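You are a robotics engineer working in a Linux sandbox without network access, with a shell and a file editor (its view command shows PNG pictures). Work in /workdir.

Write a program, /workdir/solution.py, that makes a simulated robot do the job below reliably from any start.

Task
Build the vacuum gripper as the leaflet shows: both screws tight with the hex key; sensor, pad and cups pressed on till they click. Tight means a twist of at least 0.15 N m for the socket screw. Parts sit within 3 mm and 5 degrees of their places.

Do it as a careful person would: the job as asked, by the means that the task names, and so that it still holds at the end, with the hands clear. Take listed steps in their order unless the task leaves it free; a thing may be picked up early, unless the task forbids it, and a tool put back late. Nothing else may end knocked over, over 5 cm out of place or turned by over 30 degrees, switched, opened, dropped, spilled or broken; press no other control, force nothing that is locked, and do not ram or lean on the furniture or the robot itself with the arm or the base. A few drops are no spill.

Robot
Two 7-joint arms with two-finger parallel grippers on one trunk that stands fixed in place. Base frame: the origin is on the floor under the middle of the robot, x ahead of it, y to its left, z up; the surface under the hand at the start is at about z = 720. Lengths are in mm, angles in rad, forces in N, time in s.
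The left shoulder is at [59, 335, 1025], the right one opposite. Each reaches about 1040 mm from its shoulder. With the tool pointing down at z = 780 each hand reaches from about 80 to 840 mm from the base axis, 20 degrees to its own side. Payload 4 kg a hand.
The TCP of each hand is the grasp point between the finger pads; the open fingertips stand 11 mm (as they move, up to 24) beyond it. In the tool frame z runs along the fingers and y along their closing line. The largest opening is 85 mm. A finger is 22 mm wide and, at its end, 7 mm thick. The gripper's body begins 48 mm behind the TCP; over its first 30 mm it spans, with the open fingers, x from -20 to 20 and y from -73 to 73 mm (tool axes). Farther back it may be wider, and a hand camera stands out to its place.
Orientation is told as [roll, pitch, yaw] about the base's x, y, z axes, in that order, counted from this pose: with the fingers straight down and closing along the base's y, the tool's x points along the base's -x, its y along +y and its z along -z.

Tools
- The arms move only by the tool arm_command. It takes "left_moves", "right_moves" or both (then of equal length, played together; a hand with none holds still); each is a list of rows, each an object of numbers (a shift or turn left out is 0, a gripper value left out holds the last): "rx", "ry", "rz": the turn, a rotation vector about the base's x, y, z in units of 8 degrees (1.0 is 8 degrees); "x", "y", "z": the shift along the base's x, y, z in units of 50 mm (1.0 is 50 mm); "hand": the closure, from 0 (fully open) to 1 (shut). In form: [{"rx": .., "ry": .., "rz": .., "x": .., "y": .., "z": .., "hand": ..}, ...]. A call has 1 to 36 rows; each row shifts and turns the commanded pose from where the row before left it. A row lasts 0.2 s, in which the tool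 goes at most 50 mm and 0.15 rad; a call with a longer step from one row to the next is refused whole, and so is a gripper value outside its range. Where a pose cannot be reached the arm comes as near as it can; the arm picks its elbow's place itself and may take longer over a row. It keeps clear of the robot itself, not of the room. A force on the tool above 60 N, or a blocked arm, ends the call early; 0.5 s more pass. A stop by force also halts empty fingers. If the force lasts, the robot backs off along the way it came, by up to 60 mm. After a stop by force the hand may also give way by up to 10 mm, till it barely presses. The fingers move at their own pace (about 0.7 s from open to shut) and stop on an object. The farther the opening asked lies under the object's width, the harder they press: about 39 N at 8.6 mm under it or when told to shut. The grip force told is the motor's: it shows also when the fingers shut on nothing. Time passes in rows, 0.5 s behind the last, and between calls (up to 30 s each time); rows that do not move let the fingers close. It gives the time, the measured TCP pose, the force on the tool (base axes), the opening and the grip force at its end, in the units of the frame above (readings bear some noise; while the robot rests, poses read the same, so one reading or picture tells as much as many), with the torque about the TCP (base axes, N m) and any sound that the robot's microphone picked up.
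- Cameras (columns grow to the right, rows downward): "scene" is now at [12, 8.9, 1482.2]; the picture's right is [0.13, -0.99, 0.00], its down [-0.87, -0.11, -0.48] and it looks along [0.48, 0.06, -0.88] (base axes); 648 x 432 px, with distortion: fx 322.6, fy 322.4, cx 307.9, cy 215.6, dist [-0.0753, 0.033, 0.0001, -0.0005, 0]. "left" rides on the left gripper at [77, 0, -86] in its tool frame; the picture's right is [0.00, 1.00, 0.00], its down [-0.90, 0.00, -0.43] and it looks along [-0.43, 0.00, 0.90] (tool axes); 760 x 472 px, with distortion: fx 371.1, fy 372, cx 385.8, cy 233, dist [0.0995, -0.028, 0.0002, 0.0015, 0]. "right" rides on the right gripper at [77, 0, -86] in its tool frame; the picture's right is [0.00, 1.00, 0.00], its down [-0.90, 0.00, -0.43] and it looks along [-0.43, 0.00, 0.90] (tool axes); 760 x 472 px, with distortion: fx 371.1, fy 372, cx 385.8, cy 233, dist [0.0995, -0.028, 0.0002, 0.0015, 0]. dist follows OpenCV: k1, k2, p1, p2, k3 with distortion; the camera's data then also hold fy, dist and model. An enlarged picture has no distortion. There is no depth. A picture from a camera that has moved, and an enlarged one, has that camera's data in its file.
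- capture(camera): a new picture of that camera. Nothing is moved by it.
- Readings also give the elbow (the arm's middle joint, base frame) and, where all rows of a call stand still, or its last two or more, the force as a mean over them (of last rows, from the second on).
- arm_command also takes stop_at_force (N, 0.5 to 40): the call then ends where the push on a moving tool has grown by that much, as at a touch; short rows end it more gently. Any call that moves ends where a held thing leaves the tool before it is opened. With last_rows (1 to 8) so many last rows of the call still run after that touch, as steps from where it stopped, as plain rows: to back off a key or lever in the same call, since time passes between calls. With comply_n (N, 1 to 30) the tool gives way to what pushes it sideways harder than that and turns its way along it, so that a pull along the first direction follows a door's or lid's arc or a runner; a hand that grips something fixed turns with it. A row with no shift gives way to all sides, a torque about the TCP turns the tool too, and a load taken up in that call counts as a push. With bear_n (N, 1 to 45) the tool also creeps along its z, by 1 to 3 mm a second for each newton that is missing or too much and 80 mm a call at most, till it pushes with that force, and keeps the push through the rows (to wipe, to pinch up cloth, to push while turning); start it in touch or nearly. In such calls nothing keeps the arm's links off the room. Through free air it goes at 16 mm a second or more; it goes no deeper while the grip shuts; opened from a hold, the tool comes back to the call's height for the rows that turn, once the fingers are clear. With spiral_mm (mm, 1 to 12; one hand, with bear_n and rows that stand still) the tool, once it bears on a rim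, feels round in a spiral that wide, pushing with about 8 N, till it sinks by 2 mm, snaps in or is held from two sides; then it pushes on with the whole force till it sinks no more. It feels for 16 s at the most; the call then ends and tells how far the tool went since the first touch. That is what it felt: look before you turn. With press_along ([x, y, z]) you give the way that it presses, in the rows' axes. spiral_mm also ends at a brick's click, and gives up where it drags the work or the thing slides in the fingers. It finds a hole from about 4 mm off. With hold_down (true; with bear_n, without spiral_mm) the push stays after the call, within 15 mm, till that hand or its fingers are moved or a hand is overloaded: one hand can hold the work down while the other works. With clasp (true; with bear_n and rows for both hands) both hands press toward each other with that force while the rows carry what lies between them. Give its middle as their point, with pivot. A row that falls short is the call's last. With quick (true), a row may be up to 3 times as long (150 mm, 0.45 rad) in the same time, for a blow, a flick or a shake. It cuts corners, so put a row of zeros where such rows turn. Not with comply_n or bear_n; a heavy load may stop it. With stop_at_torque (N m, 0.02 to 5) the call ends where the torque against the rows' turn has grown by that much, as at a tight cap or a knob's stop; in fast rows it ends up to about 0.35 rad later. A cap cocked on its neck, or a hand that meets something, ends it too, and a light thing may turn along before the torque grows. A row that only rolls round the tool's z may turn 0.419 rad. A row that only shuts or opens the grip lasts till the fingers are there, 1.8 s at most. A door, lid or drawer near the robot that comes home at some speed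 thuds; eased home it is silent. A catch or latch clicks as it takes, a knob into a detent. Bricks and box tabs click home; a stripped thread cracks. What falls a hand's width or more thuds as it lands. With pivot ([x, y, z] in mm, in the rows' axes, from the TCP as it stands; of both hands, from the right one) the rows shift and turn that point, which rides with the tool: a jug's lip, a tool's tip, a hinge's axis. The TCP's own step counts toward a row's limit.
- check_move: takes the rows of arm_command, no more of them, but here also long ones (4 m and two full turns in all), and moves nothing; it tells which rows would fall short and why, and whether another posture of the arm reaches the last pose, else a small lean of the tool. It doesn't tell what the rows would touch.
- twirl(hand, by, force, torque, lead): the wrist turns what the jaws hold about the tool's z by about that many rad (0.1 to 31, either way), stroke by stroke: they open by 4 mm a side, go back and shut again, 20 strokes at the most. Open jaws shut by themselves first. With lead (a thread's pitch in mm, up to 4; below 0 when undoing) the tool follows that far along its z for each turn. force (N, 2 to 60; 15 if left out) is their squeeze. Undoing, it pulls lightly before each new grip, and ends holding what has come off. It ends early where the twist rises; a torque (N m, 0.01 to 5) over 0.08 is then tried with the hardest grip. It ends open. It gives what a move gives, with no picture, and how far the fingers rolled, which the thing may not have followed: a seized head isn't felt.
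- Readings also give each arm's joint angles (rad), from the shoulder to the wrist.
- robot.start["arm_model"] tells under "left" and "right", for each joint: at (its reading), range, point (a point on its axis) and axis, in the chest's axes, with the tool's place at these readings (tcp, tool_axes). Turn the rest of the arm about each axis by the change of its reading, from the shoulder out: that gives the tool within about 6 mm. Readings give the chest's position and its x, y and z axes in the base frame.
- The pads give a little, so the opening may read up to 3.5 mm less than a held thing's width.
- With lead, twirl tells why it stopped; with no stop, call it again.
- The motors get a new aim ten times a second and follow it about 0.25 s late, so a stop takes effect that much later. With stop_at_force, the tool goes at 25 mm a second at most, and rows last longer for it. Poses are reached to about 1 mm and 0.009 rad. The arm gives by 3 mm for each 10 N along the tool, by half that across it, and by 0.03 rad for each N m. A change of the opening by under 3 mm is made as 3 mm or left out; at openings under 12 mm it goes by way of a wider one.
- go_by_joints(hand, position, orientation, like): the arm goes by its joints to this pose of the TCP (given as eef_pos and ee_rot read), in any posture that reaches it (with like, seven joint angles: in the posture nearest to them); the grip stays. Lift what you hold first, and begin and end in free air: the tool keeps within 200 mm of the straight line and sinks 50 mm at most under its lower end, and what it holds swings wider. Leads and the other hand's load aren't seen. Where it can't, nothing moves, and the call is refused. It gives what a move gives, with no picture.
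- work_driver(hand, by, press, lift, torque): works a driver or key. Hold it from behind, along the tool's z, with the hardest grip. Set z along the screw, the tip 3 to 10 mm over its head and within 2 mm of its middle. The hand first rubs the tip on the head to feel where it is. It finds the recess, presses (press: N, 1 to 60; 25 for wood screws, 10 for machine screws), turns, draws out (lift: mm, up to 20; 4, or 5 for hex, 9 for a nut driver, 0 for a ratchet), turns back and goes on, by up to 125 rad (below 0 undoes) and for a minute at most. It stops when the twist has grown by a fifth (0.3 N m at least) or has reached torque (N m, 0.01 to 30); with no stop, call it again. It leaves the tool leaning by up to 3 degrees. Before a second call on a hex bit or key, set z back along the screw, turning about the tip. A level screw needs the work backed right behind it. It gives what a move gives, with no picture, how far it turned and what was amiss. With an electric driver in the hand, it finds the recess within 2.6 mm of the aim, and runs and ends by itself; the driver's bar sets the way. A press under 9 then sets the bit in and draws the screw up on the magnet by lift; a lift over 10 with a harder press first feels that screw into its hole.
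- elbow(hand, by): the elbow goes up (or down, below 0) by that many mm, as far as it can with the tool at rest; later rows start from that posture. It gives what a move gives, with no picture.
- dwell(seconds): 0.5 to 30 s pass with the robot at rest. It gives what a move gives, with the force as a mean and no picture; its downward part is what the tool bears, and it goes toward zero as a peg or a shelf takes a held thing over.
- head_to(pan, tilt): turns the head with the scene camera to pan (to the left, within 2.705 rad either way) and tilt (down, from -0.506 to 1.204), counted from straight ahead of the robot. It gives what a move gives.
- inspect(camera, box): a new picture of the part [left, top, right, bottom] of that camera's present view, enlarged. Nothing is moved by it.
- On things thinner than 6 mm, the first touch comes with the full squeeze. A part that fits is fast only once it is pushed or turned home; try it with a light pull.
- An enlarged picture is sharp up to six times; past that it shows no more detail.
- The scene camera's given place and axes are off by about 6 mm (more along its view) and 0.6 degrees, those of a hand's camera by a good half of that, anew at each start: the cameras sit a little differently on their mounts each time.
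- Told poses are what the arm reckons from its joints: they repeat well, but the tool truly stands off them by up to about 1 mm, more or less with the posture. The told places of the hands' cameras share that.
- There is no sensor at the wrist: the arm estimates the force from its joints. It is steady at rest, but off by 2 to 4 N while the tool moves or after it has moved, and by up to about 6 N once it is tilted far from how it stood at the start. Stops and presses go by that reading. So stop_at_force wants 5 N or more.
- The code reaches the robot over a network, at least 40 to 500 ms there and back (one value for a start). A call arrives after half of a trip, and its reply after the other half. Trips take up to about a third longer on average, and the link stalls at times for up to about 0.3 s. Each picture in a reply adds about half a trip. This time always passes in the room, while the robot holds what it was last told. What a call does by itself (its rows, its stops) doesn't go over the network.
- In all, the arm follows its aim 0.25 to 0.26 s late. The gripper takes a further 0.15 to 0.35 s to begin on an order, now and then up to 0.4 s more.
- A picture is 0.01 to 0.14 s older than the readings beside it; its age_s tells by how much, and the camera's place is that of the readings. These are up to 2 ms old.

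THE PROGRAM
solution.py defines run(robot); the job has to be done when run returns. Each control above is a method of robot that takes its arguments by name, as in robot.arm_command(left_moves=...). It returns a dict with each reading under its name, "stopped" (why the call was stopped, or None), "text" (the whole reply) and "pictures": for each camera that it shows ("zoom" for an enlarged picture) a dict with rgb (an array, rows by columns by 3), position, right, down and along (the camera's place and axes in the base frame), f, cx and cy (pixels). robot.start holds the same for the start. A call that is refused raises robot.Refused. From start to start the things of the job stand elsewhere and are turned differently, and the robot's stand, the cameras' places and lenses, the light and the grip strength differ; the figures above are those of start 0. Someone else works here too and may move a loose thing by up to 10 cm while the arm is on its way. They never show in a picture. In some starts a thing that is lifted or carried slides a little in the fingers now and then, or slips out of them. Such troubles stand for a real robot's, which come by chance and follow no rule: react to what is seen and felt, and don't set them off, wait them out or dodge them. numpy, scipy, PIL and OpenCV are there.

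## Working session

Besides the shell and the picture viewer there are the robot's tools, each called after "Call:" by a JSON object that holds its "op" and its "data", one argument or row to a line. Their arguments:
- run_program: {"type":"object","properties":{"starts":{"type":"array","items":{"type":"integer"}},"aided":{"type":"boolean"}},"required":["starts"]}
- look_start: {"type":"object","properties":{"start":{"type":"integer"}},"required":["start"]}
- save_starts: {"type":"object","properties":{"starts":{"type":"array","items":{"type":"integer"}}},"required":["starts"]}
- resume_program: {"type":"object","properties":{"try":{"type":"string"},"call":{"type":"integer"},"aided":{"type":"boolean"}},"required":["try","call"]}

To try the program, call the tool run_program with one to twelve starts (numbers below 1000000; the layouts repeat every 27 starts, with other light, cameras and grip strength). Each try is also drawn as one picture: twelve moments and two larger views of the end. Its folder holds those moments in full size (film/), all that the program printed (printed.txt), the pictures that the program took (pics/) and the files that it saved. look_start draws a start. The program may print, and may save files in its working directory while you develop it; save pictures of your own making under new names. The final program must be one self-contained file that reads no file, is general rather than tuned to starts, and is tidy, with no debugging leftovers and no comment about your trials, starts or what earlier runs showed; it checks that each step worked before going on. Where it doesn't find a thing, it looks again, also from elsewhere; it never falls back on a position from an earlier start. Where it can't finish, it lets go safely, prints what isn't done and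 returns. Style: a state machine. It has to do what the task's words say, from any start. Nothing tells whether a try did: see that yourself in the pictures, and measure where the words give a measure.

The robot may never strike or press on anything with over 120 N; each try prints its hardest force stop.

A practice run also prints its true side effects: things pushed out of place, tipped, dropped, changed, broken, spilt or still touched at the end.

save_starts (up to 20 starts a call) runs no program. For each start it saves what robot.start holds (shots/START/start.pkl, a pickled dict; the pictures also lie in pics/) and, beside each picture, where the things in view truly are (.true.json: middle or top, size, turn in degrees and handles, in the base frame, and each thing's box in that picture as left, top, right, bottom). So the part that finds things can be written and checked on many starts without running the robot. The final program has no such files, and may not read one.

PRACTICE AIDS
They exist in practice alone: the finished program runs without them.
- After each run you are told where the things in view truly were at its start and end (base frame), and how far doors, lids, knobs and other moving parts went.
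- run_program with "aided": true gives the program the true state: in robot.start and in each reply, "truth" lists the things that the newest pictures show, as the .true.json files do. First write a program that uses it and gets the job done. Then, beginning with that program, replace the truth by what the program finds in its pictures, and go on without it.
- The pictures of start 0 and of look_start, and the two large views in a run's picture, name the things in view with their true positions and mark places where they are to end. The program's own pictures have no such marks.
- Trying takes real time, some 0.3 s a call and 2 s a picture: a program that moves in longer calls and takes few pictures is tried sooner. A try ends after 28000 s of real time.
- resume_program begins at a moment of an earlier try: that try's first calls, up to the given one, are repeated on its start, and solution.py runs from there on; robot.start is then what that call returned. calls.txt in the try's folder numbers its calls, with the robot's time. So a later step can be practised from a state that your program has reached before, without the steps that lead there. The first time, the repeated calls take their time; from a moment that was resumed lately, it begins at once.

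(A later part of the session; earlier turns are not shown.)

```bash
cd /workdir && cat src/k_hand.py
```

```text
# ---------------------------------------------------------------------------------------------
# A hand's skills
# ---------------------------------------------------------------------------------------------

CLUTTER = box(0, 0, 0, 28, 900, 900)
CALIBRATION_VIEWS = ((0, 0.45, 230, 0.4), (1.6, 0.35, 200, 0), (2.4, 0.3, 260, 0),
                     (0, 0.3, 230, -0.4), (-1.6, 0.35, 200, 0), (-2.4, 0.3, 260, 0))
GLARE = 0.75
WS, WT, TRIG, NG, TS = 4, 0.7, 0.1, 4, 0.06
SEATED = 0.55
PRESS_LIMIT = 52.0
TIGHT_TORQUE = 0.4
HEIGHTS = [[(0, 0, height)] * 2 for height in (90, 120, 160, 200, 250)]
DETOURS = np.random.default_rng(0).uniform((-120, -150, 70), (40, 150, 250), (40, 2, 3))
PROBES = sorted(((1.6 * i + 0.8 * (j % 2), 1.4 * j) for i in range(-5, 6) for j in range(-2, 3)),
                key=lambda p: np.hypot(p[0], 1.5 * p[1]))


class Hand:
    """An arm with its camera.

    held is the thing in the fingers, grip its pose in the tool frame, visit the last one made with it.
    stand and plate are the poses of the stand and the mounted plate as this hand measures them.
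    """

    def __init__(self, robot, name):
        self.arm = Arm(robot, name)
        self.camera = Camera(self.arm)
        self.bench = self.other = self.stand = self.plate = None
        self.held = self.grip = self.visit = None
        self.parked = False

    @property
    def hold(self):
        return self.visit.hold

    # Moving about

    def park(self):
        if not self.parked:
            self.move(self.arm.parking, STROKE)
            self.parked = True

    def travel(self, goal, width=None):
        """Goes to the goal round all that is known to be in the way, once the other hand is parked."""
        self.other.park()
        self.parked = False
        self.move(goal, width)

    def move(self, goal, width):
        arm, route = self.arm, [goal]
        if self.bench:
            obstacles, least = self.surroundings(), np.inf
            ends = [(pose.p, self.gap(obstacles, pose, width or arm.opening)) for pose in (arm.pose, goal)]
            for candidate in self.routes(goal):
                risk = self.risk(candidate, obstacles, ends, width or arm.opening, least)
                least, route = min((least, route), (risk, candidate), key=lambda r: r[0])
                if least <= 0:
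                    break
            if least > 18:
                raise Trouble("there is no free way")
        arm.go([(pose, 35 if self.held else 45) for pose in route], width)
        arm.raise_elbow()

    def routes(self, goal):
        """Routes to the goal: the straight one, then ever higher ones, then detours."""
        arm = self.arm
        yield [goal]
        for shifts in [*HEIGHTS, *DETOURS]:
            corners = [arm.within_reach(end + (x, y, max(TABLE + height - end.p[2], 0)))
                       for end, (x, y, height) in zip((arm.pose, goal), shifts)]
            if not shifts[0][0] or all(np.isfinite(arm.strain(pose.p, pose.R)) for pose in corners):
                yield [*corners, goal]

    def surroundings(self):
        bench = self.bench
        return Obstacles(bench.hurdles(self.held) + bench.fixed([CLUTTER]) + [self.arm.parked_other()])

    def gap(self, obstacles, tool, width, most=25.0):
        gap = clearance(obstacles, tool, width, most)
        return min(gap, obstacles.gap((tool @ self.grip)(self.held.kind.shape.skin), most)) if self.held else gap

    def risk(self, route, obstacles, ends, width, enough):
        """How much nearer than wanted the route comes to an obstacle; near its ends it may come as near as they are."""
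        risk = -1.0
        for a, b in zip([self.arm.pose] + route, route):
            for pose in self.arm.between(a, b, 20):
                wanted = min(24, *(gap - 2 + 0.2 * np.linalg.norm(pose.p - end) for end, gap in ends))
                risk = max(risk, wanted - self.gap(obstacles, pose, width))
                if risk >= enough:
                    return risk
        return risk

    def back_off(self, distance=STANDOFF):
        pose = self.arm.pose
        self.arm.go([(pose + -distance * pose.axis, 15)])

    # Looking

    def calibrate(self, stand):
        """Finds the camera's error, the table's colour and the stand's pose; tells how well they fit."""
        arm, camera, aim = self.arm, self.camera, stand(UP * 40)
        views = []
        for twist, lean, distance, aside in CALIBRATION_VIEWS:
            R = arm.leaning(aim, lean, twist)
            pose = arm.within_reach(Pose(aim - R @ camera.mount(distance * unit([aside, -0.12, 1])), R), 725)
            self.travel(pose + UP * max(0, TABLE + 140 - pose.p[2]), STROKE)
            views.append(camera.shoot(aim, 150))
        camera.table = table_colour(views)
        self.stand, camera.error, share = calibrate(views, stand)
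        self.plate = self.stand + UP * PLATE_LEVEL
        return share

    def observe(self, point, field, slant=0.5, distance=230, earlier=(), but=(), shrink=1):
        """Takes a picture of the point from another side than the earlier views; None if there is no room for it."""
        sights = [s for s in sight_lines(slant) if all(angle(s, point - v.pose.p) > 1.2 * slant for v in earlier)]
        screens, obstacles = Obstacles(self.bench.screens(*but)), self.surroundings()
        rim = point + 8 * RING[::6]
        options = [(cost + 8 * screens.hide(rim, point - farther * distance * sight).mean() + 3.5 * farther, pose)
                   for farther in (1, 1.2, 1.45)
                   for sight, (cost, pose) in zip(sights, self.camera.vantages(point, sights, farther * distance))]
        free = (pose for cost, pose in sorted(options, key=lambda option: option[0])
                if cost < 50 and self.gap(obstacles, pose, STROKE) > 24)
        for pose in itertools.islice(free, 3):
            with contextlib.suppress(Trouble):
                self.travel(pose)
                return self.camera.shoot(point, field, shrink)
        return None

    def locate(self, kind, place, *but):
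        """The pose of a thing of this kind near the place, from two or three sides; None if there is none."""
        views, pose, value = [], None, 0.0
        for look in range(3):
            view = self.observe(place, kind.field, earlier=views, but=but, shrink=kind.shrink)
            views += [view] if view else []
            if look and views:
                pose, value = recognise(kind, views, place, self.bench, *but)
                if not view or abs(value - kind.proof) > 0.15:
                    break
        return pose if value > kind.proof else None

    def refit(self, thing, pose, slack, frame=np.eye(3), views=None):
        """The thing's pose near the given one, from where the camera is or from these views, and its merit."""
        kind, place = thing.kind, pose(thing.kind.shape.middle)
        views = views or [self.camera.shoot(place, kind.field - 15, kind.shrink)]
        shots = kind.shots(views, place, self.bench.screens(thing))
        pose = fit(kind.shape, pose, shots, [3.0] + SPANS, slack, frame)[0]
        return pose, merit(kind, pose, shots, GLARE if kind.colour in (black, white) else 0.0)

    def measure_grip(self):
        """Looks how the held thing lies in the fingers; tells how far it has slid. A cup is pressed oval there."""
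        arm, thing, kind, shape = self.arm, self.held, self.held.kind, self.held.kind.shape
        self.check_hold()
        tool = arm.pose
        closing = tool.R[:, 1]
        squashed = np.eye(3) - np.outer(closing, closing) * max(1 - arm.opening / 21.7, 0) * (shape is CUP)
        thing.pose = tool @ self.grip
        middle = thing.middle
        before = Pose(middle - squashed @ thing.pose.R @ shape.middle, squashed @ thing.pose.R)
        view = self.camera.shoot(middle, kind.field - 15, kind.shrink)
        sight = unit(middle - view.pose.p)
        frame = np.array([np.cross(closing, sight), closing, sight]).T
        spin, shot = 0.03 if shape is PLATE else 0.005, kind.shots([view], middle, [])[0]

        def doubt(pose):
            """What speaks against a pose: colour that it does not explain, and a turn, which is rarer than a slide."""
            return WS * shot.spill(shape, pose) * (kind.tint_edges > 0) + WT * angle(pose.axis, before.axis)

        pose, value = self.refit(thing, before, [1.5, 0.3, 0.2, 0.01, 0.03, spin], frame, [view])
        if value - doubt(pose) < kind.proof + TRIG or np.linalg.norm(pose(shape.middle) - middle) > 1.5:
            lies = [turn(a * closing) @ before.R for a in np.arange(-0.8, 0.81, 0.1)]
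            found = guesses(shape, [shot], middle, [before.R], 8, 8) + guesses(shape, [shot], middle, lies, 8, 8)[:NG]
            for guess in [pose] + [onto_fingers(guess, before, tool, view, shape) for _, guess in found]:
                other, better = self.refit(thing, guess, [1.5, 0.3, 1.5, 0.01, TS, spin], frame, [view])
                pose, value = max((pose, value), (other, better - 0.06), key=lambda f: f[1] - doubt(f[0]))
        if value < kind.proof - 0.15:
            return 0.0
        thing.pose = Pose(pose.p, Rotation.from_matrix(np.linalg.solve(squashed, pose.R)).as_matrix())
        self.grip = tool.inverse() @ thing.pose
        return np.linalg.norm(pose(shape.skin) - before(shape.skin), axis=1).max()

    def measure_key(self):
        """Finds the tip of the key that is held from behind, by a touch on the bare table and by a look."""
        arm = self.arm
        spot = np.array([*self.bench.bare_spot(self.held, arm.side, 30)[:2], TABLE])
        R = arm.leaning(spot)
        tool = Pose(spot - R @ self.grip.p, R)
        self.travel(tool + 40 * UP)
        self.check_hold()
        short = arm.feel(tool + -8 * UP, step=4)
        if short > 14:
            short = arm.feel(tool + -8 * UP, step=4)
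        arm.rest()
        key = arm.pose @ self.grip
        if short > 2:
            self.grip = arm.pose.inverse() @ (key + UP * (TABLE - key.p[2]))
        arm.go([(arm.pose + 45 * UP, 15)])
        self.check_hold()
        key = arm.pose @ self.grip
        shot = Shot(self.camera.shoot(key.p, 50, 2), key.p, KEY_TIP.radius, screens=[HANDLE.moved(key)])
        guess = guesses(KEY_TIP, [shot], key(KEY_TIP.middle), [key.R], 10, 0)[0][1]
        tip, share, _ = fit(KEY_TIP, guess, [shot], SPANS, [3, 3, 0, 0, 0, 0])
        if share > 0.65 and abs(arm.pose.local(tip.p)[1]) < 2.5:
            self.grip = arm.pose.inverse() @ tip

    def measure_work(self):
        """Measures the mounted plate, or the stand while there is none, from where the camera is."""
        plate = next((thing for thing in self.bench.of_kind(KINDS["plate"]) if thing.seat), None)
        view = self.camera.shoot(self.plate(UP * 15), 170)
        self.held.pose = self.arm.pose @ self.grip
        if plate:
            # One picture tells little about the distance, so that is left as the stand has it.
            sight = turn(swing(UP, view.pose.p - self.plate.p))
            pose, _ = self.refit(plate, self.stand + UP * PLATE_LEVEL, [1.5, 1.5, 0.3, 0, 0, 0], sight, [view])
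            pose, value = self.refit(plate, pose, [0.3, 0.3, 0.1, 0.003, 0.003, 0.02], views=[view])
            if value > 0.25:
                self.plate = plate.pose = pose
        else:
            screens = [s for thing in self.bench.things for s in thing.solids]
            shot = Shot(view, self.stand.p, STAND.radius, screens=screens)
            pose, share, count = fit(STAND, self.stand, [shot], SPANS[1:], [0.7, 0.7, 0.5, 0, 0, 0.005])
            self.plate = (pose if share * count > 25 else self.stand) + UP * PLATE_LEVEL

    def measure_screw(self, screw):
        """Looks at a screw in its hole and at the held key's tip over it, in one picture; gives the screw's top."""
        key = self.held.pose = self.arm.pose @ self.grip
        seated = screw.seat.pose(self.stand + UP * PLATE_LEVEL) + -min(screw.sunk, SCREW_TRAVEL) * UP
        view = self.camera.shoot((seated(UP * SCREW.height) + key.p) / 2, 75, 2)
        shot = Shot(view, key.p, KEY_TIP.radius, screens=[HANDLE.moved(key)])
        tip, share, _ = fit(KEY_TIP, key, [shot], SPANS, [2, 2, 0, 0, 0, 0])
        if share > 0.8:
            self.grip = self.arm.pose.inverse() @ tip
        pose, value = self.refit(screw, seated, [2, 2, 0, 0, 0, 0], views=[view])
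        return (pose if value > SEATED else seated)(UP * SCREW.height)

    # Taking up and putting down

    def still_holds(self):
        """Whether the held thing keeps the fingers from closing as far as they are told."""
        self.arm.rest()
        return self.arm.opening > self.hold.width - self.hold.squeeze + 1.5

    def check_hold(self):
        if not self.still_holds():
            raise Slipped(f"the {self.held.kind.name} is no longer in the fingers")

    def pick(self, thing, visit):
        """Grips the thing as planned, after a last look at it, and lifts it clear."""
        arm, hold = self.arm, visit.hold
        arm.tried.append(visit.tool)
        thing.misses += 1
        self.travel(visit.tool + -STANDOFF * visit.tool.axis, min(visit.opening, STROKE))
        tilts = 0.02 * (min(thing.pose.tilt, np.pi - thing.pose.tilt) > 0.01)
        pose, value = self.refit(thing, visit.pose, [2, 2, 0.5, tilts, tilts, 0.06])
        thing.sure = False
        if value < thing.kind.proof - 0.1 or np.linalg.norm(pose.p - visit.pose.p) > 4:
            screens, eye = Obstacles(self.bench.screens(thing)), arm.pose(self.camera.mount.p)
            if screens.hide(visit.pose(thing.kind.shape.core), eye).mean() < 0.4:
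                raise Trouble(f"the {thing.kind.name} is not seen where it was")
            pose = visit.pose
        tool = pose @ visit.pose.inverse() @ visit.tool
        if not arm.approach(tool):
            self.back_off()
            raise Trouble(f"something is in the way of the fingers at the {thing.kind.name}")
        arm.settle(tool, 0.7)
        missed = tool.local(arm.pose.p) * [1, 0, 1]
        arm.set_width(hold.width - hold.squeeze)
        arm.rest()
        if not -hold.give < arm.opening - hold.width < 3 or arm.read("grip_force") < 2:
            arm.set_width(visit.opening)
            self.back_off()
            raise Trouble(f"the fingers did not get the {thing.kind.name}")
        self.held, self.grip, self.visit = thing, tool.inverse() @ pose + -missed, visit
        thing.seat, thing.misses = None, 0
        arm.go([(tool + shift, 12) for shift in visit.way])

    def push(self, thing, tool, shift):
        """Pushes the thing along with the shut fingertips, from this tool pose on."""
        arm, clear = self.arm, tool + -STANDOFF * tool.axis
        arm.tried.append(tool)
        self.travel(clear, 0.0)
        thing.sure, thing.misses = False, 0
        if arm.approach(tool):
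            arm.approach(tool + shift)
            thing.pose += arm.pose.p - tool.p
            arm.feel(tool)
        arm.go([(clear, 15)])

    def hover(self, goals, height):
        """Brings the held thing over the best of the goals, as it really lies in the fingers; gives the visit."""
        for _ in range(3):
            grips = [(self.grip.inverse(), 0.0, self.hold)]
            visits = (best_visit(self.bench, self.arm, self.held, grips, goals, daring) for daring in DARINGS)
            visit = next((visit for visit in visits if visit), None)
            if not visit:
                break
            self.visit = visit
            self.arm.tried.append(visit.tool)
            self.travel(visit.tool + UP * height)
            if self.held.kind.shape is KEY or self.measure_grip() < 3:
                return visit
        raise Trouble(f"the {self.held.kind.name} cannot be put there as it lies in the fingers")

    def let_go(self):
        thing, arm = self.held, self.arm
        thing.pose, thing.sure = arm.pose @ self.grip, False
        arm.set_width(self.visit.opening)
        self.held = None
        self.back_off()

    def lay_down(self, poses):
        """Lays the held thing on the table, in the best of these poses."""
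        visit = self.hover([(pose, 0.0) for pose in poses], 35)
        tool = visit.pose @ self.grip.inverse() + 0.8 * UP
        if self.arm.feel(tool) > 8:
            self.arm.feel(tool)
        self.let_go()

    def put_aside(self):
        """Lays the held thing on a free spot or, failing that, lowers it where it is till it touches something."""
        for _ in range(3):
            try:
                return self.lay_down(resting_poses(self.bench, self.held))
            except Trouble:
                if not self.held or not self.still_holds():
                    raise
        self.arm.approach(self.arm.pose + UP * (TABLE - self.arm.pose.p[2]))
        return self.let_go()

    def insert(self, seat):
        """Puts the held thing on its pins or in its hole and lets go. If it meets a rim, it is tried just aside."""
        arm, middle, on_work = self.arm, seat.kind.shape.middle, seat is not KEY_SEAT
        frame = self.plate if on_work else self.stand + UP * PLATE_LEVEL
        visit = self.hover(seat.goals(frame), seat.entry - seat.drops[0] + 22)
        depth = seat.entry - (visit.pose(middle) - seat.pose(frame)(middle))[2]
        closing, goal = unit(visit.tool.R[:, 1] * [1, 1, 0]), visit.pose
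        for attempt, (across, along) in enumerate(PROBES[:7 if on_work else 29]):
            if on_work:
                if attempt and self.measure_grip() > 3:
                    raise Slipped(f"the {seat.kind.name} has slid in the fingers")
                self.measure_work()
                goal = self.plate @ frame.inverse() @ visit.pose
            if self.lower(goal @ self.grip.inverse() + (across * np.cross(closing, UP) + along * closing), depth):
                self.let_go()
                return
            arm.go([(arm.pose + UP * (24 if on_work else 9), 10)])
        raise Trouble(f"the {seat.kind.name} does not go into its place")

    def lower(self, tool, depth):
        """Lowers the held thing straight to this tool pose, guided for the last depth mm; tells if it went in."""
        arm, above = self.arm, tool + UP * (depth + 4)
        if not arm.approach(above):
            return False
        arm.settle(above, 0.35)
        return arm.feel(tool, step=3 if depth < 15 else 5) < depth - min(0.35 * depth, 10)

    # Pressing and screwing

    def pressing_pose(self, thing, seat):
        """The cost and the tool pose for laying the shut fingertips on top of the thing."""
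        top = seat.pose(self.plate)(UP * (thing.kind.shape.height + 1))
        tips = np.array([(11 * a, 7 * b, fingertip(0)) for a, b in CORNERS])
        hurdles, options = Obstacles(self.bench.hurdles(thing)), [(np.inf, None)]
        for lean, twist in itertools.product(np.arange(0, 0.45, 0.05), np.arange(-4, 5) * np.pi / 8):
            R = self.arm.leaning(top, lean, twist)
            lowest = np.average(tips, 0, np.exp(-(tips @ R[2]) / 0.4))
            pose = Pose(top - R @ lowest, R)
            if clearance(hurdles, pose, 0, 4) > 3:
                options.append((self.arm.strain(pose.p + 15 * UP, R) + (lean / 0.12) ** 2, pose))
        return min(options, key=lambda option: option[0])

    def press(self, tool):
        """Presses down with the shut fingertips, in small steps, till there is a click; tells if there was one."""
        arm = self.arm
        self.travel(tool + UP * 25, 0.0)
        arm.rest()
        if arm.approach(tool + UP * 5):
            arm.settle(tool + UP * 5)
        arm.rest()
        idle, pushed = arm.force, np.zeros(3)
        if arm.feel(tool + -7 * UP, step=2.5) > 0.8:
            for _ in range(12):
                arm.rest()
                load = arm.force - idle
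                if "snap" in arm.sounds or load[2] > PRESS_LIMIT - 4:
                    break
                # Under load the arm gives way sideways too, which would jam the part: the steps make up for it.
                step = np.array([*(0.22 * load[:2]), -min(2.2, 0.3 * (PRESS_LIMIT - load[2]))])
                pushed += step
                if arm.play([dict(zip("xyz", map(float, step / 50)))]):
                    pushed[:] = 0
                    break
        arm.play([dict(zip("xyz", map(float, shift / 50))) for shift in (-pushed, 12 * UP, 25 * UP)])
        return "snap" in arm.sounds

    def over_screw(self, tip, twist=0.0):
        """The most upright tool pose within reach that has the held key's tip at this point."""
        arm = self.arm
        for lean in np.arange(0, 0.2, 0.004):
            R = arm.leaning(tip, lean, twist)
            tool = Pose(tip - R @ self.grip.p, R)
            if np.linalg.norm(tool.p - WRIST_TO_TCP * tool.axis - arm.shoulder) < 730:
                break
        return tool

    def drive(self, screw):
        """Turns the screw in with the held key, and keeps track of how far it has sunk; tells if it got tight.

        From the third try on, the key is set on a little aside.
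        """
        arm = self.arm
        self.travel(arm.within_reach(self.over_screw(screw.pose(UP * SCREW.height) + 40 * UP), 729))
        self.check_hold()
        loose = self.measure_screw(screw) + UP * min(screw.sunk, SCREW_TRAVEL)
        aside = 0.55 * np.array(PROBES[max(screw.drives - 1, 0) % 7])
        tip = loose + (*aside, 6 - min(screw.sunk, SCREW_TRAVEL - 2))
        screw.drives += 1
        if not arm.approach(self.over_screw(tip)):
            self.back_off()
            raise Trouble("the key met something over the screw")
        for _ in range(8):
            twist = wrap(lean_and_yaw(arm.pose.R)[1] - arm.azimuth(loose) - np.pi)
            arm.settle(self.over_screw(tip, twist))
            stopped = arm.call("work_driver", hand=arm.name, by=90, press=10, lift=5, torque=TIGHT_TORQUE)
            screw.sunk += arm.reply["turned"] * SCREW_PITCH / (2 * np.pi)
            if stopped:
                break
            tip = arm.pose(self.grip.p) + 4.5 * UP
        down = screw.sunk > SCREW_TRAVEL - 1 or arm.pose(self.grip.p)[2] < loose[2] - SCREW_TRAVEL - 2
        self.back_off(35)
        return "twist has" in (stopped or "") and down


def onto_fingers(guess, before, tool, view, shape):
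    """A guess at a held thing's pose, slid along the line of sight to where it is nearest to its last pose."""
    middle = guess(shape.middle)
    ray = unit(middle - view.pose.p)
    shift = (before(shape.middle) - middle) @ ray * ray
    shift -= (middle + shift - before(shape.middle)) @ tool.R[:, 1] * tool.R[:, 1]
    return guess + shift
```

```bash
cd /workdir && cat src/l_job.py
```

```text
# ---------------------------------------------------------------------------------------------
# The job
# ---------------------------------------------------------------------------------------------

TROUBLES_PER_STEP = 15
ROUNDS_PER_STEP = 70
KEY_REACH = KEY.height - 36 + fingertip(16)
KEY_GRIPS = [(Pose(KEY_REACH * UP, R), 0.0, KEY_FROM_BEHIND) for R in KEY_FROM_BEHIND.tools]


class Job:
    """The state machine. Each state is a method that gives the next state, or None at the end."""

    def __init__(self, robot):
        self.robot = robot
        self.left, self.right = self.hands = Hand(robot, "left"), Hand(robot, "right")
        self.left.other, self.right.other = self.right, self.left
        self.bench = None
        self.done, self.tight = {}, set()
        self.seat = self.thing = self.hand = self.take = self.leave = None
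        self.headway = self.troubles = self.rounds = self.searches = self.presses = 0
        self.slipped = False

    def run(self):
        state = self.find_bench
        while state:
            try:
                state = state()
            except (Trouble, self.robot.Refused) as trouble:
                print(f"{state.__name__}: {trouble}")
                self.troubles += 1
                self.slipped = isinstance(trouble, Slipped)
                if self.troubles > TROUBLES_PER_STEP + 3:
                    state = self.report
                elif self.troubles > TROUBLES_PER_STEP:
                    state = self.finish
                else:
                    state = self.recover

    # What the states share

    @property
    def arms(self):
        return [hand.arm for hand in self.hands]

    @property
    def key_is_home(self):
        keys = self.bench.of_kind(KEY_SEAT.kind) if self.bench else []
        return any(key.sure and self.bench.in_rack(key.pose) for key in keys)

    def hand_of(self, arm):
        return self.left if arm is self.left.arm else self.right

    def hand_for(self, place):
        """The hand that is at work if the place is not far over on the other side, else the one on that side."""
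        return max(self.hands, key=lambda hand: hand.arm.side * place[1] + (0 if hand.parked else 140))

    def missing(self, kind):
        return sum(seat.kind is kind for seat in SEATS + [KEY_SEAT]) - len(self.bench.of_kind(kind))

    def scan(self, points, slant):
        """Yields pictures till all these points of the table have been seen."""
        screens = Obstacles(self.bench.screens())
        while len(points):
            hands = [self.hand_for(point) for point in points]
            hand = min(hands, key=lambda hand: hand.parked)
            own = points[[other is hand for other in hands]]
            first = own[(own[:, 1] * hand.arm.side - 0.1 * abs(own[:, 0] - hand.arm.pose.p[0])).argmax()]
            near = own[np.linalg.norm(own - first, axis=1) < 135]
            aim = near[(np.linalg.norm(near[:, None] - points, axis=2) < 135).sum(1).argmax()]
            view = hand.observe(aim, 230, slant, 300)
            points = points[np.linalg.norm(points - aim, axis=1) > 70]
            if view:
                hidden = Obstacles(view.hand).hide(points, view.pose.p) | screens.hide(points, view.pose.p)
                points = points[hidden | ~view.inside(view.project(points), 25)]
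                yield view

    def search(self, kinds, around, radius, thorough=False):
        """Looks over the table round a place, and adds the missing things of these kinds that it finds."""
        bench, kinds = self.bench, [kind for kind in kinds if self.missing(kind)]
        if not kinds:
            return
        points = bench.stand([(x, y, 15) for x in range(-375, 286, 30) for y in range(-585, 586, 30)])
        points = points[np.linalg.norm((points - around)[:, :2], axis=1) < radius]
        points = points[~Obstacles(bench.sheet(10)).hide(points, bench.stand((-400, 0, 2000)))]
        for kind, seen in sightings(kinds, self.scan(points, 0.55 if thorough else 0.25), bench, thorough).items():
            least = kind.proof - (0.3 if thorough else 0.15)
            places = [place for value, place in seen[:self.missing(kind) + 3] if value > least]
            while places and self.missing(kind):
                likely = places[:self.missing(kind)]
                place = places.pop(int(np.argmin([self.hand_for(place).parked for place in likely])))
                pose = self.hand_for(place).locate(kind, place)
                if pose and all(np.linalg.norm(pose(kind.shape.middle) - thing.middle) > 8
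                                for thing in bench.of_kind(kind)):
                    bench.things.append(Thing(kind, pose))

    def make_sure(self, thing):
        """Finds a thing again that may have moved, or forgets it if it is not near where it was."""
        pose = self.hand_for(thing.middle).locate(thing.kind, thing.middle, thing)
        if pose:
            thing.pose, thing.sure = pose, True
        else:
            self.bench.things.remove(thing)
            for thorough in (False, True):
                self.search([thing.kind], thing.middle, 150, thorough)

    def errand(self, things, goals):
        """Plans the next carry of one of the things, or of a thing that is in their way."""
        bench, best = self.bench, (np.inf,)
        for thing in things:
            best = min(best, (*plan(bench, self.arms, thing, goals), thing), key=lambda b: b[0])
            if best[0] < CARRY_COST + 2.5:
                break
        if np.isinf(best[0]):
            best = self.unblock(things[0], goals)
        _, self.take, self.leave, self.thing = best
        return self.pick if self.take and self.thing.misses % 5 < 4 else self.push

    def unblock(self, thing, goals):
        """A carry that frees the thing of a neighbour, else one that passes closer to what is in the way."""
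        bench, reach = self.bench, 70 + thing.kind.shape.radius
        near = sorted((other for other in bench.things if other is not thing and not other.seat
                       and np.linalg.norm(other.middle - thing.middle) < reach + other.kind.shape.radius),
                      key=lambda other: np.linalg.norm(other.middle - thing.middle))
        for count in range(1, len(near) + 1):
            if np.isfinite(plan(bench, self.arms, thing, goals, near[:count])[0]):
                aside = plan(bench, self.arms, near[count - 1], [])
                if np.isfinite(aside[0]):
                    return *aside, near[count - 1]
        for daring in DARINGS[1:]:
            best = plan(bench, self.arms, thing, goals, daring=daring)
            if np.isfinite(best[0]):
                break
        return *best, thing

    def will_be_shut_in(self, thing):
        """Whether the thing will be much harder to take up once the steps before its own are done."""
        if np.linalg.norm(thing.middle - self.bench.stand.p) > 150 or thing.kind is KEY_SEAT.kind:
            return False
        earlier = list(itertools.takewhile(lambda seat: seat.kind is not thing.kind, SEATS))
        later = Bench(self.bench.stand, self.bench.leaflet)
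        later.things = [other for other in self.bench.things if all(other.kind is not seat.kind for seat in earlier)]
        now = plan(later, self.arms, thing, [])[0]
        later.things += [Thing(seat.kind, seat.pose(self.right.plate)) for seat in earlier]
        return plan(later, self.arms, thing, [])[0] > now + 2.5

    def start_afresh(self):
        """Forgets the tries at a step once the job has got further than ever before."""
        if len(self.done) + len(self.tight) > self.headway:
            self.headway = len(self.done) + len(self.tight)
            self.troubles = self.rounds = self.searches = self.presses = 0
            for arm in self.arms:
                arm.sounds, arm.tried = "", []

    # The states

    def find_bench(self):
        for hand in self.hands:
            hand.park()
        self.left.arm.rest()
        height, width = self.robot.start["pictures"]["scene"]["rgb"].shape[:2]
        view = View(self.robot.inspect(camera="scene", box=[0, 0, width, height])["pictures"]["zoom"])
        stand = find_stand(view)
        leaflet, share = find_leaflet(view, stand)
        if share < 0.5:
            raise Trouble("the bench is not recognised")
        self.bench = self.left.bench = self.right.bench = Bench(stand, leaflet)
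        self.bench.things.append(Thing(KEY_SEAT.kind, stand @ KEY_HOME, sure=False))
        return self.calibrate

    def calibrate(self):
        for hand in (self.right, self.left):
            if hand.calibrate(self.bench.stand) < 0.55:
                raise Trouble(f"the stand is not recognised by the {hand.arm.name} camera")
            self.bench.stand = hand.stand
        return self.survey

    def survey(self):
        """Finds the things: the big ones first, since parts of them look like small ones."""
        for big, thorough in itertools.product((True, False), (False, True, True)):
            self.search([kind for kind in KINDS.values() if kind.big == big], self.bench.stand.p, 480, thorough)
        return self.choose

    def choose(self):
        """Decides what is to be done next."""
        bench = self.bench
        self.rounds += 1
        if self.rounds > ROUNDS_PER_STEP:
            return self.finish
        unsure = [thing for thing in bench.things if not thing.sure]
        if unsure:
            self.make_sure(unsure[0])
            return self.choose
        self.seat = next((seat for seat in SEATS if seat not in self.done), None) if self.key_is_home else KEY_SEAT
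        if self.seat not in (KEY_SEAT, GASKET_SEAT, PLATE_SEAT, *SCREW_SEATS) and len(self.tight) < len(SCREW_SEATS):
            return self.fetch_key
        if not self.seat:
            return self.finish
        if self.seat is PLATE_SEAT:
            for thing in bench.things:
                if not thing.seat and thing.kind is not PLATE_SEAT.kind and self.will_be_shut_in(thing):
                    return self.errand([thing], [])
        things = [thing for thing in bench.of_kind(self.seat.kind) if not thing.seat]
        if not things:
            return self.look_again
        place = self.seat.pose(self.right.plate).p
        things.sort(key=lambda thing: np.linalg.norm(thing.middle - place))
        if self.seat is not KEY_SEAT and self.seat.has(things[0].pose, self.right.plate) and self.presses < 3:
            self.thing, self.hand = things[0], self.hand_for(place)
            return self.check
        if np.linalg.norm(things[0].middle - place) < 30:
            things = things[:1]
        return self.errand(things, self.seat.goals(self.right.plate))

    def look_again(self):
        """Looks at the seat, then searches round the stand and over the whole table, from ever other sides."""
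        self.searches += 1
        if self.searches > 5:
            print(f"no {self.seat.kind.name} is found")
            return self.finish
        if self.searches == 1:
            self.bench.things.append(Thing(self.seat.kind, self.seat.pose(self.right.plate), sure=False))
        else:
            self.search([self.seat.kind], self.bench.stand.p, np.inf, thorough=self.searches > 2)
        return self.choose

    def pick(self):
        self.hand = self.hand_of(self.take.arm)
        self.hand.pick(self.thing, self.take)
        return self.carry

    def push(self):
        """Pushes a thing that the fingers cannot get into the open."""
        self.thing.sure = False
        self.thing.misses += 1
        found = plan_push(self.bench, self.arms, self.thing)
        if not found:
            raise Trouble(f"the {self.thing.kind.name} cannot be got at")
        arm, tool, shift = found
        self.hand_of(arm).push(self.thing, tool, shift)
        return self.choose

    def carry(self):
        at_seat = np.linalg.norm((self.leave.pose.p - self.seat.pose(self.right.plate).p)[:2]) < 20
        if not at_seat or self.thing.kind is not self.seat.kind:
            return self.lay_down
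        return self.return_key if self.seat is KEY_SEAT else self.insert

    def lay_down(self):
        self.hand.lay_down([self.leave.pose])
        return self.choose

    def insert(self):
        self.presses = 0
        for arm in self.arms:
            arm.sounds = ""
        self.hand.insert(self.seat)
        self.thing.pose = self.seat.pose(self.hand.plate)
        return self.check

    def check(self):
        """Looks whether the thing has come to its seat."""
        hand, thing, seat = self.hand, self.thing, self.seat
        thing.sure, views = False, []
        for look in range(3):
            if look:
                view = hand.observe(thing.middle, thing.kind.field, earlier=views, but=[thing],
                                    shrink=thing.kind.shrink)
                views = [view] if view else []
            pose, value = hand.refit(thing, thing.pose, [0.8, 0.8, 2, 0.02, 0.02, 0.02], views=views)
            if value > SEATED and seat.has(pose, hand.plate):
                return self.fasten
        thing.misses += 1
        if thing.misses > 2:
            self.bench.things.remove(thing)
        raise Trouble(f"the {seat.name} does not sit right")

    def fasten(self):
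        """Presses the seated thing home if it has to click and has not yet."""
        if self.seat.click and not any("snap" in arm.sounds for arm in self.arms):
            self.presses += 1
            self.thing.sure = False
            poses = [(*hand.pressing_pose(self.thing, self.seat), hand) for hand in self.hands]
            _, tool, hand = min(poses, key=lambda p: p[0] + 1.5 * p[2].parked)
            if not tool or not hand.press(tool):
                raise Trouble(f"the {self.seat.name} did not click")
        self.thing.sure, self.thing.seat, self.done[self.seat] = True, self.seat, self.thing
        self.thing.pose = self.seat.pose(self.hand.plate)
        self.start_afresh()
        return self.choose

    def fetch_key(self):
        self.hand, self.thing = self.right, self.bench.of_kind(KEY_SEAT.kind)[0]
        self.take = best_visit(self.bench, self.hand.arm, self.thing, KEY_GRIPS, [(self.thing.pose, 0.0)])
        if not self.take:
            self.thing.sure = False
            raise Trouble("the key cannot be reached")
        self.hand.pick(self.thing, self.take)
        return self.tighten

    def tighten(self):
        """Tightens the next screw. One that does not turn at all is looked at again."""
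        hand, seat = self.hand, next(seat for seat in SCREW_SEATS if seat not in self.tight)
        screw = self.done[seat]
        for _ in range(3):
            hand.measure_key()
            if np.linalg.norm((hand.grip.p - KEY_REACH * UP) * [1, 1, 0.3]) > 3:
                raise Trouble("the key has slid in the fingers")
            if hand.drive(screw):
                self.tight.add(seat)
                screw.pose += -SCREW_TRAVEL * UP
                self.start_afresh()
                return self.tighten if len(self.tight) < len(SCREW_SEATS) else self.return_key
        if screw.sunk < 0.5:
            del self.done[seat]
            screw.sure, screw.seat = False, None
        raise Trouble(f"the {seat.name} does not get tight")

    def return_key(self):
        if self.hand.hold is KEY_FROM_BEHIND:
            self.hand.measure_key()
        self.hand.insert(KEY_SEAT)
        return self.choose

    def recover(self):
        """Frees the hands after a trouble."""
        if not self.bench:
            return self.find_bench
        if not (self.left.stand and self.right.stand):
            return self.calibrate
        hand = self.hand
        if not hand or not hand.held:
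            return self.choose
        thing = hand.held
        if not hand.still_holds():
            hand.let_go()
            seat = next(seat for seat in (self.seat, KEY_SEAT, *SEATS) if seat.kind is thing.kind).pose(hand.plate)
            at_seat = np.linalg.norm((thing.pose.p - seat.p)[:2]) < 20
            thing.pose = seat if at_seat else thing.pose + UP * (TABLE + 12 - thing.middle[2])
        elif hand.hold is KEY_FROM_BEHIND:
            return self.return_key
        elif self.troubles % 4 and self.slipped:
            return self.carry
        else:
            hand.put_aside()
        return self.choose

    def finish(self):
        for hand in self.hands:
            if hand.held:
                hand.put_aside()
        for hand in self.hands:
            hand.park()
        return self.report

    def report(self):
        open_ = [seat.name for seat in SEATS if seat not in self.done]
        open_ += [f"tightening the {seat.name}" for seat in SCREW_SEATS if seat not in self.tight]
        open_ += [] if self.key_is_home else ["making sure that the key is in its rack"]
        print("Not done: " + ", ".join(open_) if open_ else "The gripper is built.")


def run(robot):
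    Job(robot).run()
```

```bash
cd /workdir && cat src/g_kinds.py src/h_bench.py
```

```text
# ---------------------------------------------------------------------------------------------
# The kinds of loose things: how they look and how they may lie
# ---------------------------------------------------------------------------------------------

def ramp(x, none, full):
    return np.clip((x - none) / (full - none), 0, 1)


def blurred(image, sigma):
    return cv2.GaussianBlur(image, (0, 0), sigma)


def orange(view, scale):
    return ramp(view.redness, 0.7, 0.95) * ramp(view.redness + 0.35 * view.blueness, 0.55, 0.7)


def yellow(view, scale):
    return ramp(view.blueness, -0.35, -0.8) * ramp(view.redness, 0.25, 0.4) * ramp(view.redness, 0.72, 0.65)


def brass(view, scale):
    return ramp(view.blueness, -0.3, -0.5) * ramp(view.redness, 0.55, 0.65) * ramp(view.redness, 1.0, 0.9)


def blue(view, scale):
    return ramp(view.blueness, 0.12, 0.3) * ramp(view.redness, 0.35, 0.15)


def green(view, scale):
    return ramp(view.blueness, -0.15, -0.35) * ramp(view.redness, 0.2, 0.0)


def black(view, scale):
    return ramp(view.light, -0.9, -1.4) * ramp(view.redness, 0.85, 0.7) * ramp(view.blueness, 0.3, 0.15)


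def white(view, scale):
    """Grey, and lighter than what lies round it."""
    small = cv2.resize(view.light, None, fx=0.5 / scale, fy=0.5 / scale, interpolation=cv2.INTER_AREA)
    ground = cv2.resize(cv2.morphologyEx(small, cv2.MORPH_OPEN, np.ones((29, 29))), tuple(view.size))
    grey = ramp(abs(view.redness - 0.42), 0.25, 0.12) * ramp(view.blueness, -0.35, -0.2)
    return grey * ramp(view.light - ground, 0.15, 0.35) * ramp(view.light, -0.2, 0.0)


def wiry(view, scale):
    """Full of fine bright and dark lines, as a coil of steel wire is."""
    green_tone = view.tone[..., 1]
    fine = np.minimum(abs(green_tone - blurred(green_tone, 0.8 * scale)), 0.55)
    steely = (ramp(view.blueness, -0.55, -0.35) * ramp(view.blueness, 0.35, 0.2) * ramp(view.redness, 0.9, 0.75)
              * ramp(blurred(view.light, scale), -1.3, -0.9))
    return ramp(blurred(fine * np.float32(steely), 0.8 * scale), 0.08, 0.22)


def attitudes(tilts, step):
    """Orientations of a round thing whose axis is tilted by these angles toward all sides."""
    return [turn(t * heading(a)) for t in tilts
            for a in np.linspace(0, 2 * np.pi, max(1, int(2 * np.pi * np.sin(t) / step)), endpoint=False)]


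def yaws(step, span=np.pi, first=np.eye(3)):
    return [turn(UP * a) @ first for a in np.arange(-span, span, step)]


ANY_WAY = attitudes(np.linspace(0, np.pi, 11), 0.3)
UPRIGHT = [np.eye(3)]
KEY_LIES = [yaws(0.15, np.pi / 2), yaws(0.1, first=turn([np.pi / 2, 0, 0])),
            [R for tilt in (1.25, 1.57, 1.9, np.pi) for roll in (-0.5, 0, 0.5)
             for R in yaws(0.2, first=turn([tilt, 0, 0]) @ turn(UP * roll))]]


class Kind:
    """A kind of loose thing.

    lies: sets of orientations to try, the likelier set first. patch: the least and the most
    area (mm2) of its colour. proof: the share of its edges that a true sighting shows at least.
    """

    def __init__(self, name, shape, colour, lies, patch, grain, proof, tint_edges=4.0, round_=True):
        self.name, self.shape, self.colour, self.lies, self.grain = name, shape, colour, lies, grain
        self.patch, self.proof, self.tint_edges, self.round = patch, proof, tint_edges, round_
        self.big = bool(shape.radius > 45)
        self.field, self.shrink = max(64, 2.3 * shape.radius + 25), 1 if self.big else 2

    def shots(self, views, place, screens):
        radius = self.shape.radius + 10
        return [Shot(v, place, radius, np.float32(self.colour(v, v.scale(place))), screens, self.tint_edges)
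                for v in views]


KINDS = {kind.name: kind for kind in (
    Kind("plate", PLATE, brass, [yaws(0.07)], (120, 900), 9, 0.3, 0.0, False),
    Kind("gasket", GASKET, green, [yaws(0.08)], (1800, 9000), 8, 0.45, round_=False),
    Kind("key", KEY, green, KEY_LIES, (350, 3500), 6, 0.3, round_=False),
    Kind("pad", PAD, white, [UPRIGHT, ANY_WAY], (500, 3600), 10, 0.45, 0.0),
    Kind("sensor", SENSOR, yellow, [ANY_WAY], (70, 900), 5, 0.4),
    Kind("screw", SCREW, black, [attitudes([1.1, 1.42, 1.75], 0.22), ANY_WAY], (70, 700), 4, 0.4, 0.0),
    Kind("collar", COLLAR, orange, [UPRIGHT, attitudes([0.25, 0.5, 0.8, 1.2, 1.57], 0.3)], (50, 1200), 2, 0.45),
    Kind("cup", CUP, blue, [attitudes([0, np.pi], 1), ANY_WAY], (60, 1600), 2, 0.45),
    Kind("spring", SPRING, wiry, [UPRIGHT, attitudes([1.57], 0.25), attitudes([0.3, 0.6], 0.25)],
         (45, 700), 7, 0.46, 0.0))}

SPANS = [2.0, 1.4, 1.0, 0.7, 0.5]


def merit(kind, pose, shots, least_tint=0.0):
    """How well the shots bear out a thing of this kind at this pose, from 0 to 1."""
    _, share, count = fit(kind.shape, pose, shots, [], [0] * 6)
    tints = [t for t in (shot.tinted(kind.shape, pose) for shot in shots) if t is not None]
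    shown = count / sum(len(kind.shape.outline(pose.local(shot.view.pose.p))) for shot in shots)
    return share * float(ramp(shown, 0.05, 0.5)) * float(np.clip(1.3 * np.mean(tints or [0]), least_tint, 1))


def recognise(kind, views, place, bench, *but, quick=False):
    """The pose of a thing of this kind near the place, and its merit; but are things to be left out of account."""
    shape, shots, ground = kind.shape, kind.shots(views, place, bench.screens(*but)), bench.obstacles(*but)
    best = (None, 0.0)
    for lies in kind.lies:
        for _, pose in guesses(shape, shots, place, lies, *((30, 14) if kind.big else (12, 9)))[:2 if quick else 5]:
            free = fit(shape, pose, shots, [4, 3] * kind.big + SPANS, [3, 3, 3, 0.15, 0.15, 0.15])[0]
            for pose, favour in [(free, 1.0), *((flat, 1.12) for flat in rested(kind, free, shots, bench))]:
                borne = ramp(ground.gap(pose(shape.skin)), 12, 2.3)
                outside = ramp(ground.gap(bench.bare_skin(shape, pose)), -6, -1.5)
                value = favour * merit(kind, pose, shots) * float(borne * outside)
                best = max(best, (pose, value), key=lambda b: b[1])
        if best[1] > kind.proof + 0.3:
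            break
    return best


def rested(kind, pose, shots, bench):
    """The pose if the thing stands flat on its floor (or a spring lies on it); none unless it nearly does."""
    shape, middle = kind.shape, pose(kind.shape.middle)
    lying = shape is SPRING and abs(pose.axis[2]) < 0.7
    level = unit(pose.axis * [1, 1, 0]) if lying else UP * np.sign(pose.axis[2])
    R = turn(swing(pose.axis, level)) @ pose.R
    flat = np.array([*middle[:2], bench.floor_under(middle) + (shape.solids[0].half[0] if lying else shape.middle[2])])
    if shape is KEY or angle(pose.axis, level) > 0.4 or abs(flat[2] - middle[2]) > 5:
        return []
    return [fit(shape, Pose(flat - R @ shape.middle, R), shots, SPANS[1:], [3, 3, 0, 0, 0, 0.1])[0]]


# ---------------------------------------------------------------------------------------------
# The bench: what is known to stand where
# ---------------------------------------------------------------------------------------------

TABLE_EDGE = -395.0
TABLE_TOP = box(0, 0, -50, 0, 900, 900)
WALLS = [box(480, 0, 0, 900, 100, 900), box(0, 740, 0, 900, 900, 100), box(0, -760, 0, 900, 900, 100)]


class Thing:
    """A thing that is to be handled.

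    sure is false once it may have moved, seat is set once it is mounted, misses counts the failures with it where
    it lies. Of a screw, drives is how often the key has been set on it, and sunk is how far that has turned it in.
    """

    def __init__(self, kind, pose, sure=True):
        self.kind, self.pose, self.sure = kind, pose, sure
        self.seat, self.misses, self.drives, self.sunk = None, 0, 0, 0.0

    @property
    def middle(self):
        return self.pose(self.kind.shape.middle)

    @property
    def solids(self):
        return [s.moved(self.pose) for s in self.kind.shape.solids]


class Bench:
    """The stand with the fixtures that go with it, the leaflet (in the stand's frame) and the things found."""

    def __init__(self, stand, leaflet):
        self.stand, self.leaflet, self.things = stand, leaflet, []

    def fixed(self, solids):
        return [s.moved(self.stand) for s in solids]

    def sheet(self, margin):
        sheet = LEAFLET.solids[0]
        return self.fixed([Solid(self.leaflet @ sheet.pose, sheet.half + margin)])

    def screens(self, *but):
        """All that may hide something."""
        return (self.fixed(STAND.solids[1:] + [RACK, SOCKET]) + self.sheet(0)
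                + [s for thing in self.things if thing not in but for s in thing.solids])

    def floors(self):
        return self.fixed([TABLE_TOP, *BASES])

    def floor_under(self, point):
        at = self.stand.local(point)
        return TABLE + max([2 * b.half[2] for b in BASES if (abs(at - b.pose.p) < b.half)[:2].all()] or [0])

    def hurdles(self, *but):
        """All that stands up from the floors."""
        return self.screens(*but) + self.sheet(9) + self.fixed(FITTINGS + WALLS)

    def obstacles(self, *but):
        return Obstacles(self.floors() + self.hurdles(*but))

    def bare_skin(self, shape, pose):
        """Points on a thing's surface, but for those where it may sit on a peg or in a hole."""
        points = pose(shape.skin)
        return points[np.linalg.norm(self.stand.local(points)[:, None, :2] - PEGS_AND_HOLES, axis=2).min(1) > 7.6]

    def in_rack(self, key):
        """Whether the key at this pose stands in its hole as it should; it may lean a little there."""
        off = np.linalg.norm(key(17 * UP) - (self.stand @ KEY_HOME)(17 * UP))
        return off < 4.5 and key.tilt < 0.15 and abs(np.sin(key.yaw)) < 0.3

    def bare_spot(self, thing, side, room):
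        """A place on this side of the table, not far from its middle, that has so much room if any has."""
        hurdles = Obstacles(self.hurdles(thing) + self.fixed(BASES))
        places = self.stand([(x, side * y, 6) for x in range(-290, -140, 20) for y in range(20, 330, 20)])
        handy = (480, 90 * side)
        return max(places, key=lambda place: hurdles.gap(place[None], room) - 0.1 * np.linalg.norm(place[:2] - handy))

    def of_kind(self, kind):
        return [thing for thing in self.things if thing.kind is kind]


def find_stand(view):
    """The stand's rough place in a picture of the whole bench, by the pattern that the grey bases make."""
    cell = 3.0
    x, y = np.meshgrid(np.arange(250, 1050, cell), np.arange(-800, 800, cell), indexing="ij")
    redness = sample(view.redness - view.blueness / 2, view.project(np.stack([x, y, 0 * x + TABLE + 4], -1)))
    grey = np.float32(ramp(redness - np.percentile(redness, 25), 0, 0.4))
    u, v = np.meshgrid(np.arange(-180, 181, cell), np.arange(-510, 511, cell), indexing="ij")
    outside = np.min([np.maximum(abs(u - b.pose.p[0]) - b.half[0], abs(v - b.pose.p[1]) - b.half[1]) for b in BASES], 0)
    pattern = np.float32(-np.clip(outside / 3, -1, 1) * (abs(outside) < 18))
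    pattern[pattern < 0] *= -pattern[pattern > 0].sum() / pattern[pattern < 0].sum()
    match = cv2.matchTemplate(grey, pattern, cv2.TM_CCORR)
    at = np.unravel_index(match.argmax(), match.shape)
    return Pose((x[at] + 180, y[at] + 510, TABLE))


def find_leaflet(view, stand):
    """The leaflet's pose in the stand's frame, and the share of its border that bears it out."""
    shot = Shot(view, stand.p, 0)
    lies = [R for lean in (0.5, 0.56, 0.62) for R in yaws(0.04, 0.13, turn([0, lean, 0]))]
    fits = [fit(LEAFLET, pose, [shot], [9, 6, 4, 3, 2], [10, 10, 0, 0, 0.03, 0.05])
            for _, pose in guesses(LEAFLET, [shot], stand((238, 35, 126)), lies, 100, 0)[:6]]
    pose, share, _ = max(fits, key=lambda f: f[1])
    return stand.inverse() @ pose, share


def table_colour(views):
    """The table is the least red of what these views show."""
    pixels = np.vstack([v.colours.reshape(-1, 3) for v in views])
    redness = np.concatenate([v.redness[::4, ::4].ravel() for v in views])
    return np.median(pixels[redness < np.percentile(redness, 30)], 0)


def calibrate(views, stand):
    """Fits the stand's pose and the camera's error to views from all sides; gives both and how well they fit."""
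    shots = [Shot(view, stand.p, STAND.radius) for view in views]
    seen = [guesses(STAND, [shot], stand(STAND.middle), yaws(0.04, 0.1), 30, 0)[0][1].p for shot in shots]
    error = np.zeros(6)
    pose, share, _ = fit(STAND, Pose(np.median(seen, 0)), shots, [7, 6, 5, 4, 3, 2, 1.5, 1, 0.7, 0.5, 0.5],
                         [10, 10, 0, 0, 0, 0.05], error=error)
    return pose, error, share


def spots(kind, view, bench, thorough):
    """Places in the view where the kind's colour shows; unless thorough, not on any known thing."""
    scale = view.scale(view.on_level(view.size / 2, TABLE))
    others = [thing for thing in bench.things if thorough and thing.kind is not kind]
    known = view.hand + bench.screens(*others) + bench.fixed(BOLTS + [STAND_LABEL]) * (kind.colour is wiry)
    mask = np.uint8((kind.colour(view, scale) > 0.5) & ~view.cover(known, 2.0))
    disc = cv2.getStructuringElement(cv2.MORPH_ELLIPSE, (int(kind.grain * scale) | 1,) * 2)
    mask = cv2.morphologyEx(cv2.morphologyEx(mask, cv2.MORPH_CLOSE, disc), cv2.MORPH_OPEN, disc)
    _, _, stats, centres = cv2.connectedComponentsWithStats(mask)
    ground, places = bench.obstacles(), []
    for area, centre in zip(stats[1:, 4] / scale ** 2, centres[1:]):
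        if kind.patch[0] < area < kind.patch[1]:
            ray = np.array([view.on_level(centre, z) for z in np.arange(TABLE + 110, TABLE - 4, -2)])
            level = ray[ground.hide(ray, view.pose.p).argmax(), 2]
            places.append(view.on_level(centre, level + 3 + min(kind.shape.middle[2], 20 if kind.big else 8)))
    return [place for place in places if bench.stand.local(place)[0] > TABLE_EDGE]


def sightings(kinds, views, bench, thorough):
    """For each kind: where things of it seem to lie in these views, as (merit, place), the likeliest first."""
    found = {kind: [] for kind in kinds}
    for view in views:
        for kind in kinds:
            for place in spots(kind, view, bench, thorough):
                pose, value = recognise(kind, [view], place, bench, quick=True)
                found[kind].append((value, pose(kind.shape.middle) if value > kind.proof else place))
    for seen in found.values():
        seen.sort(key=lambda s: -s[0])
        seen[:] = [s for i, s in enumerate(seen) if all(np.linalg.norm((s[1] - t[1])[:2]) > 11 for t in seen[:i])]
    return found
```

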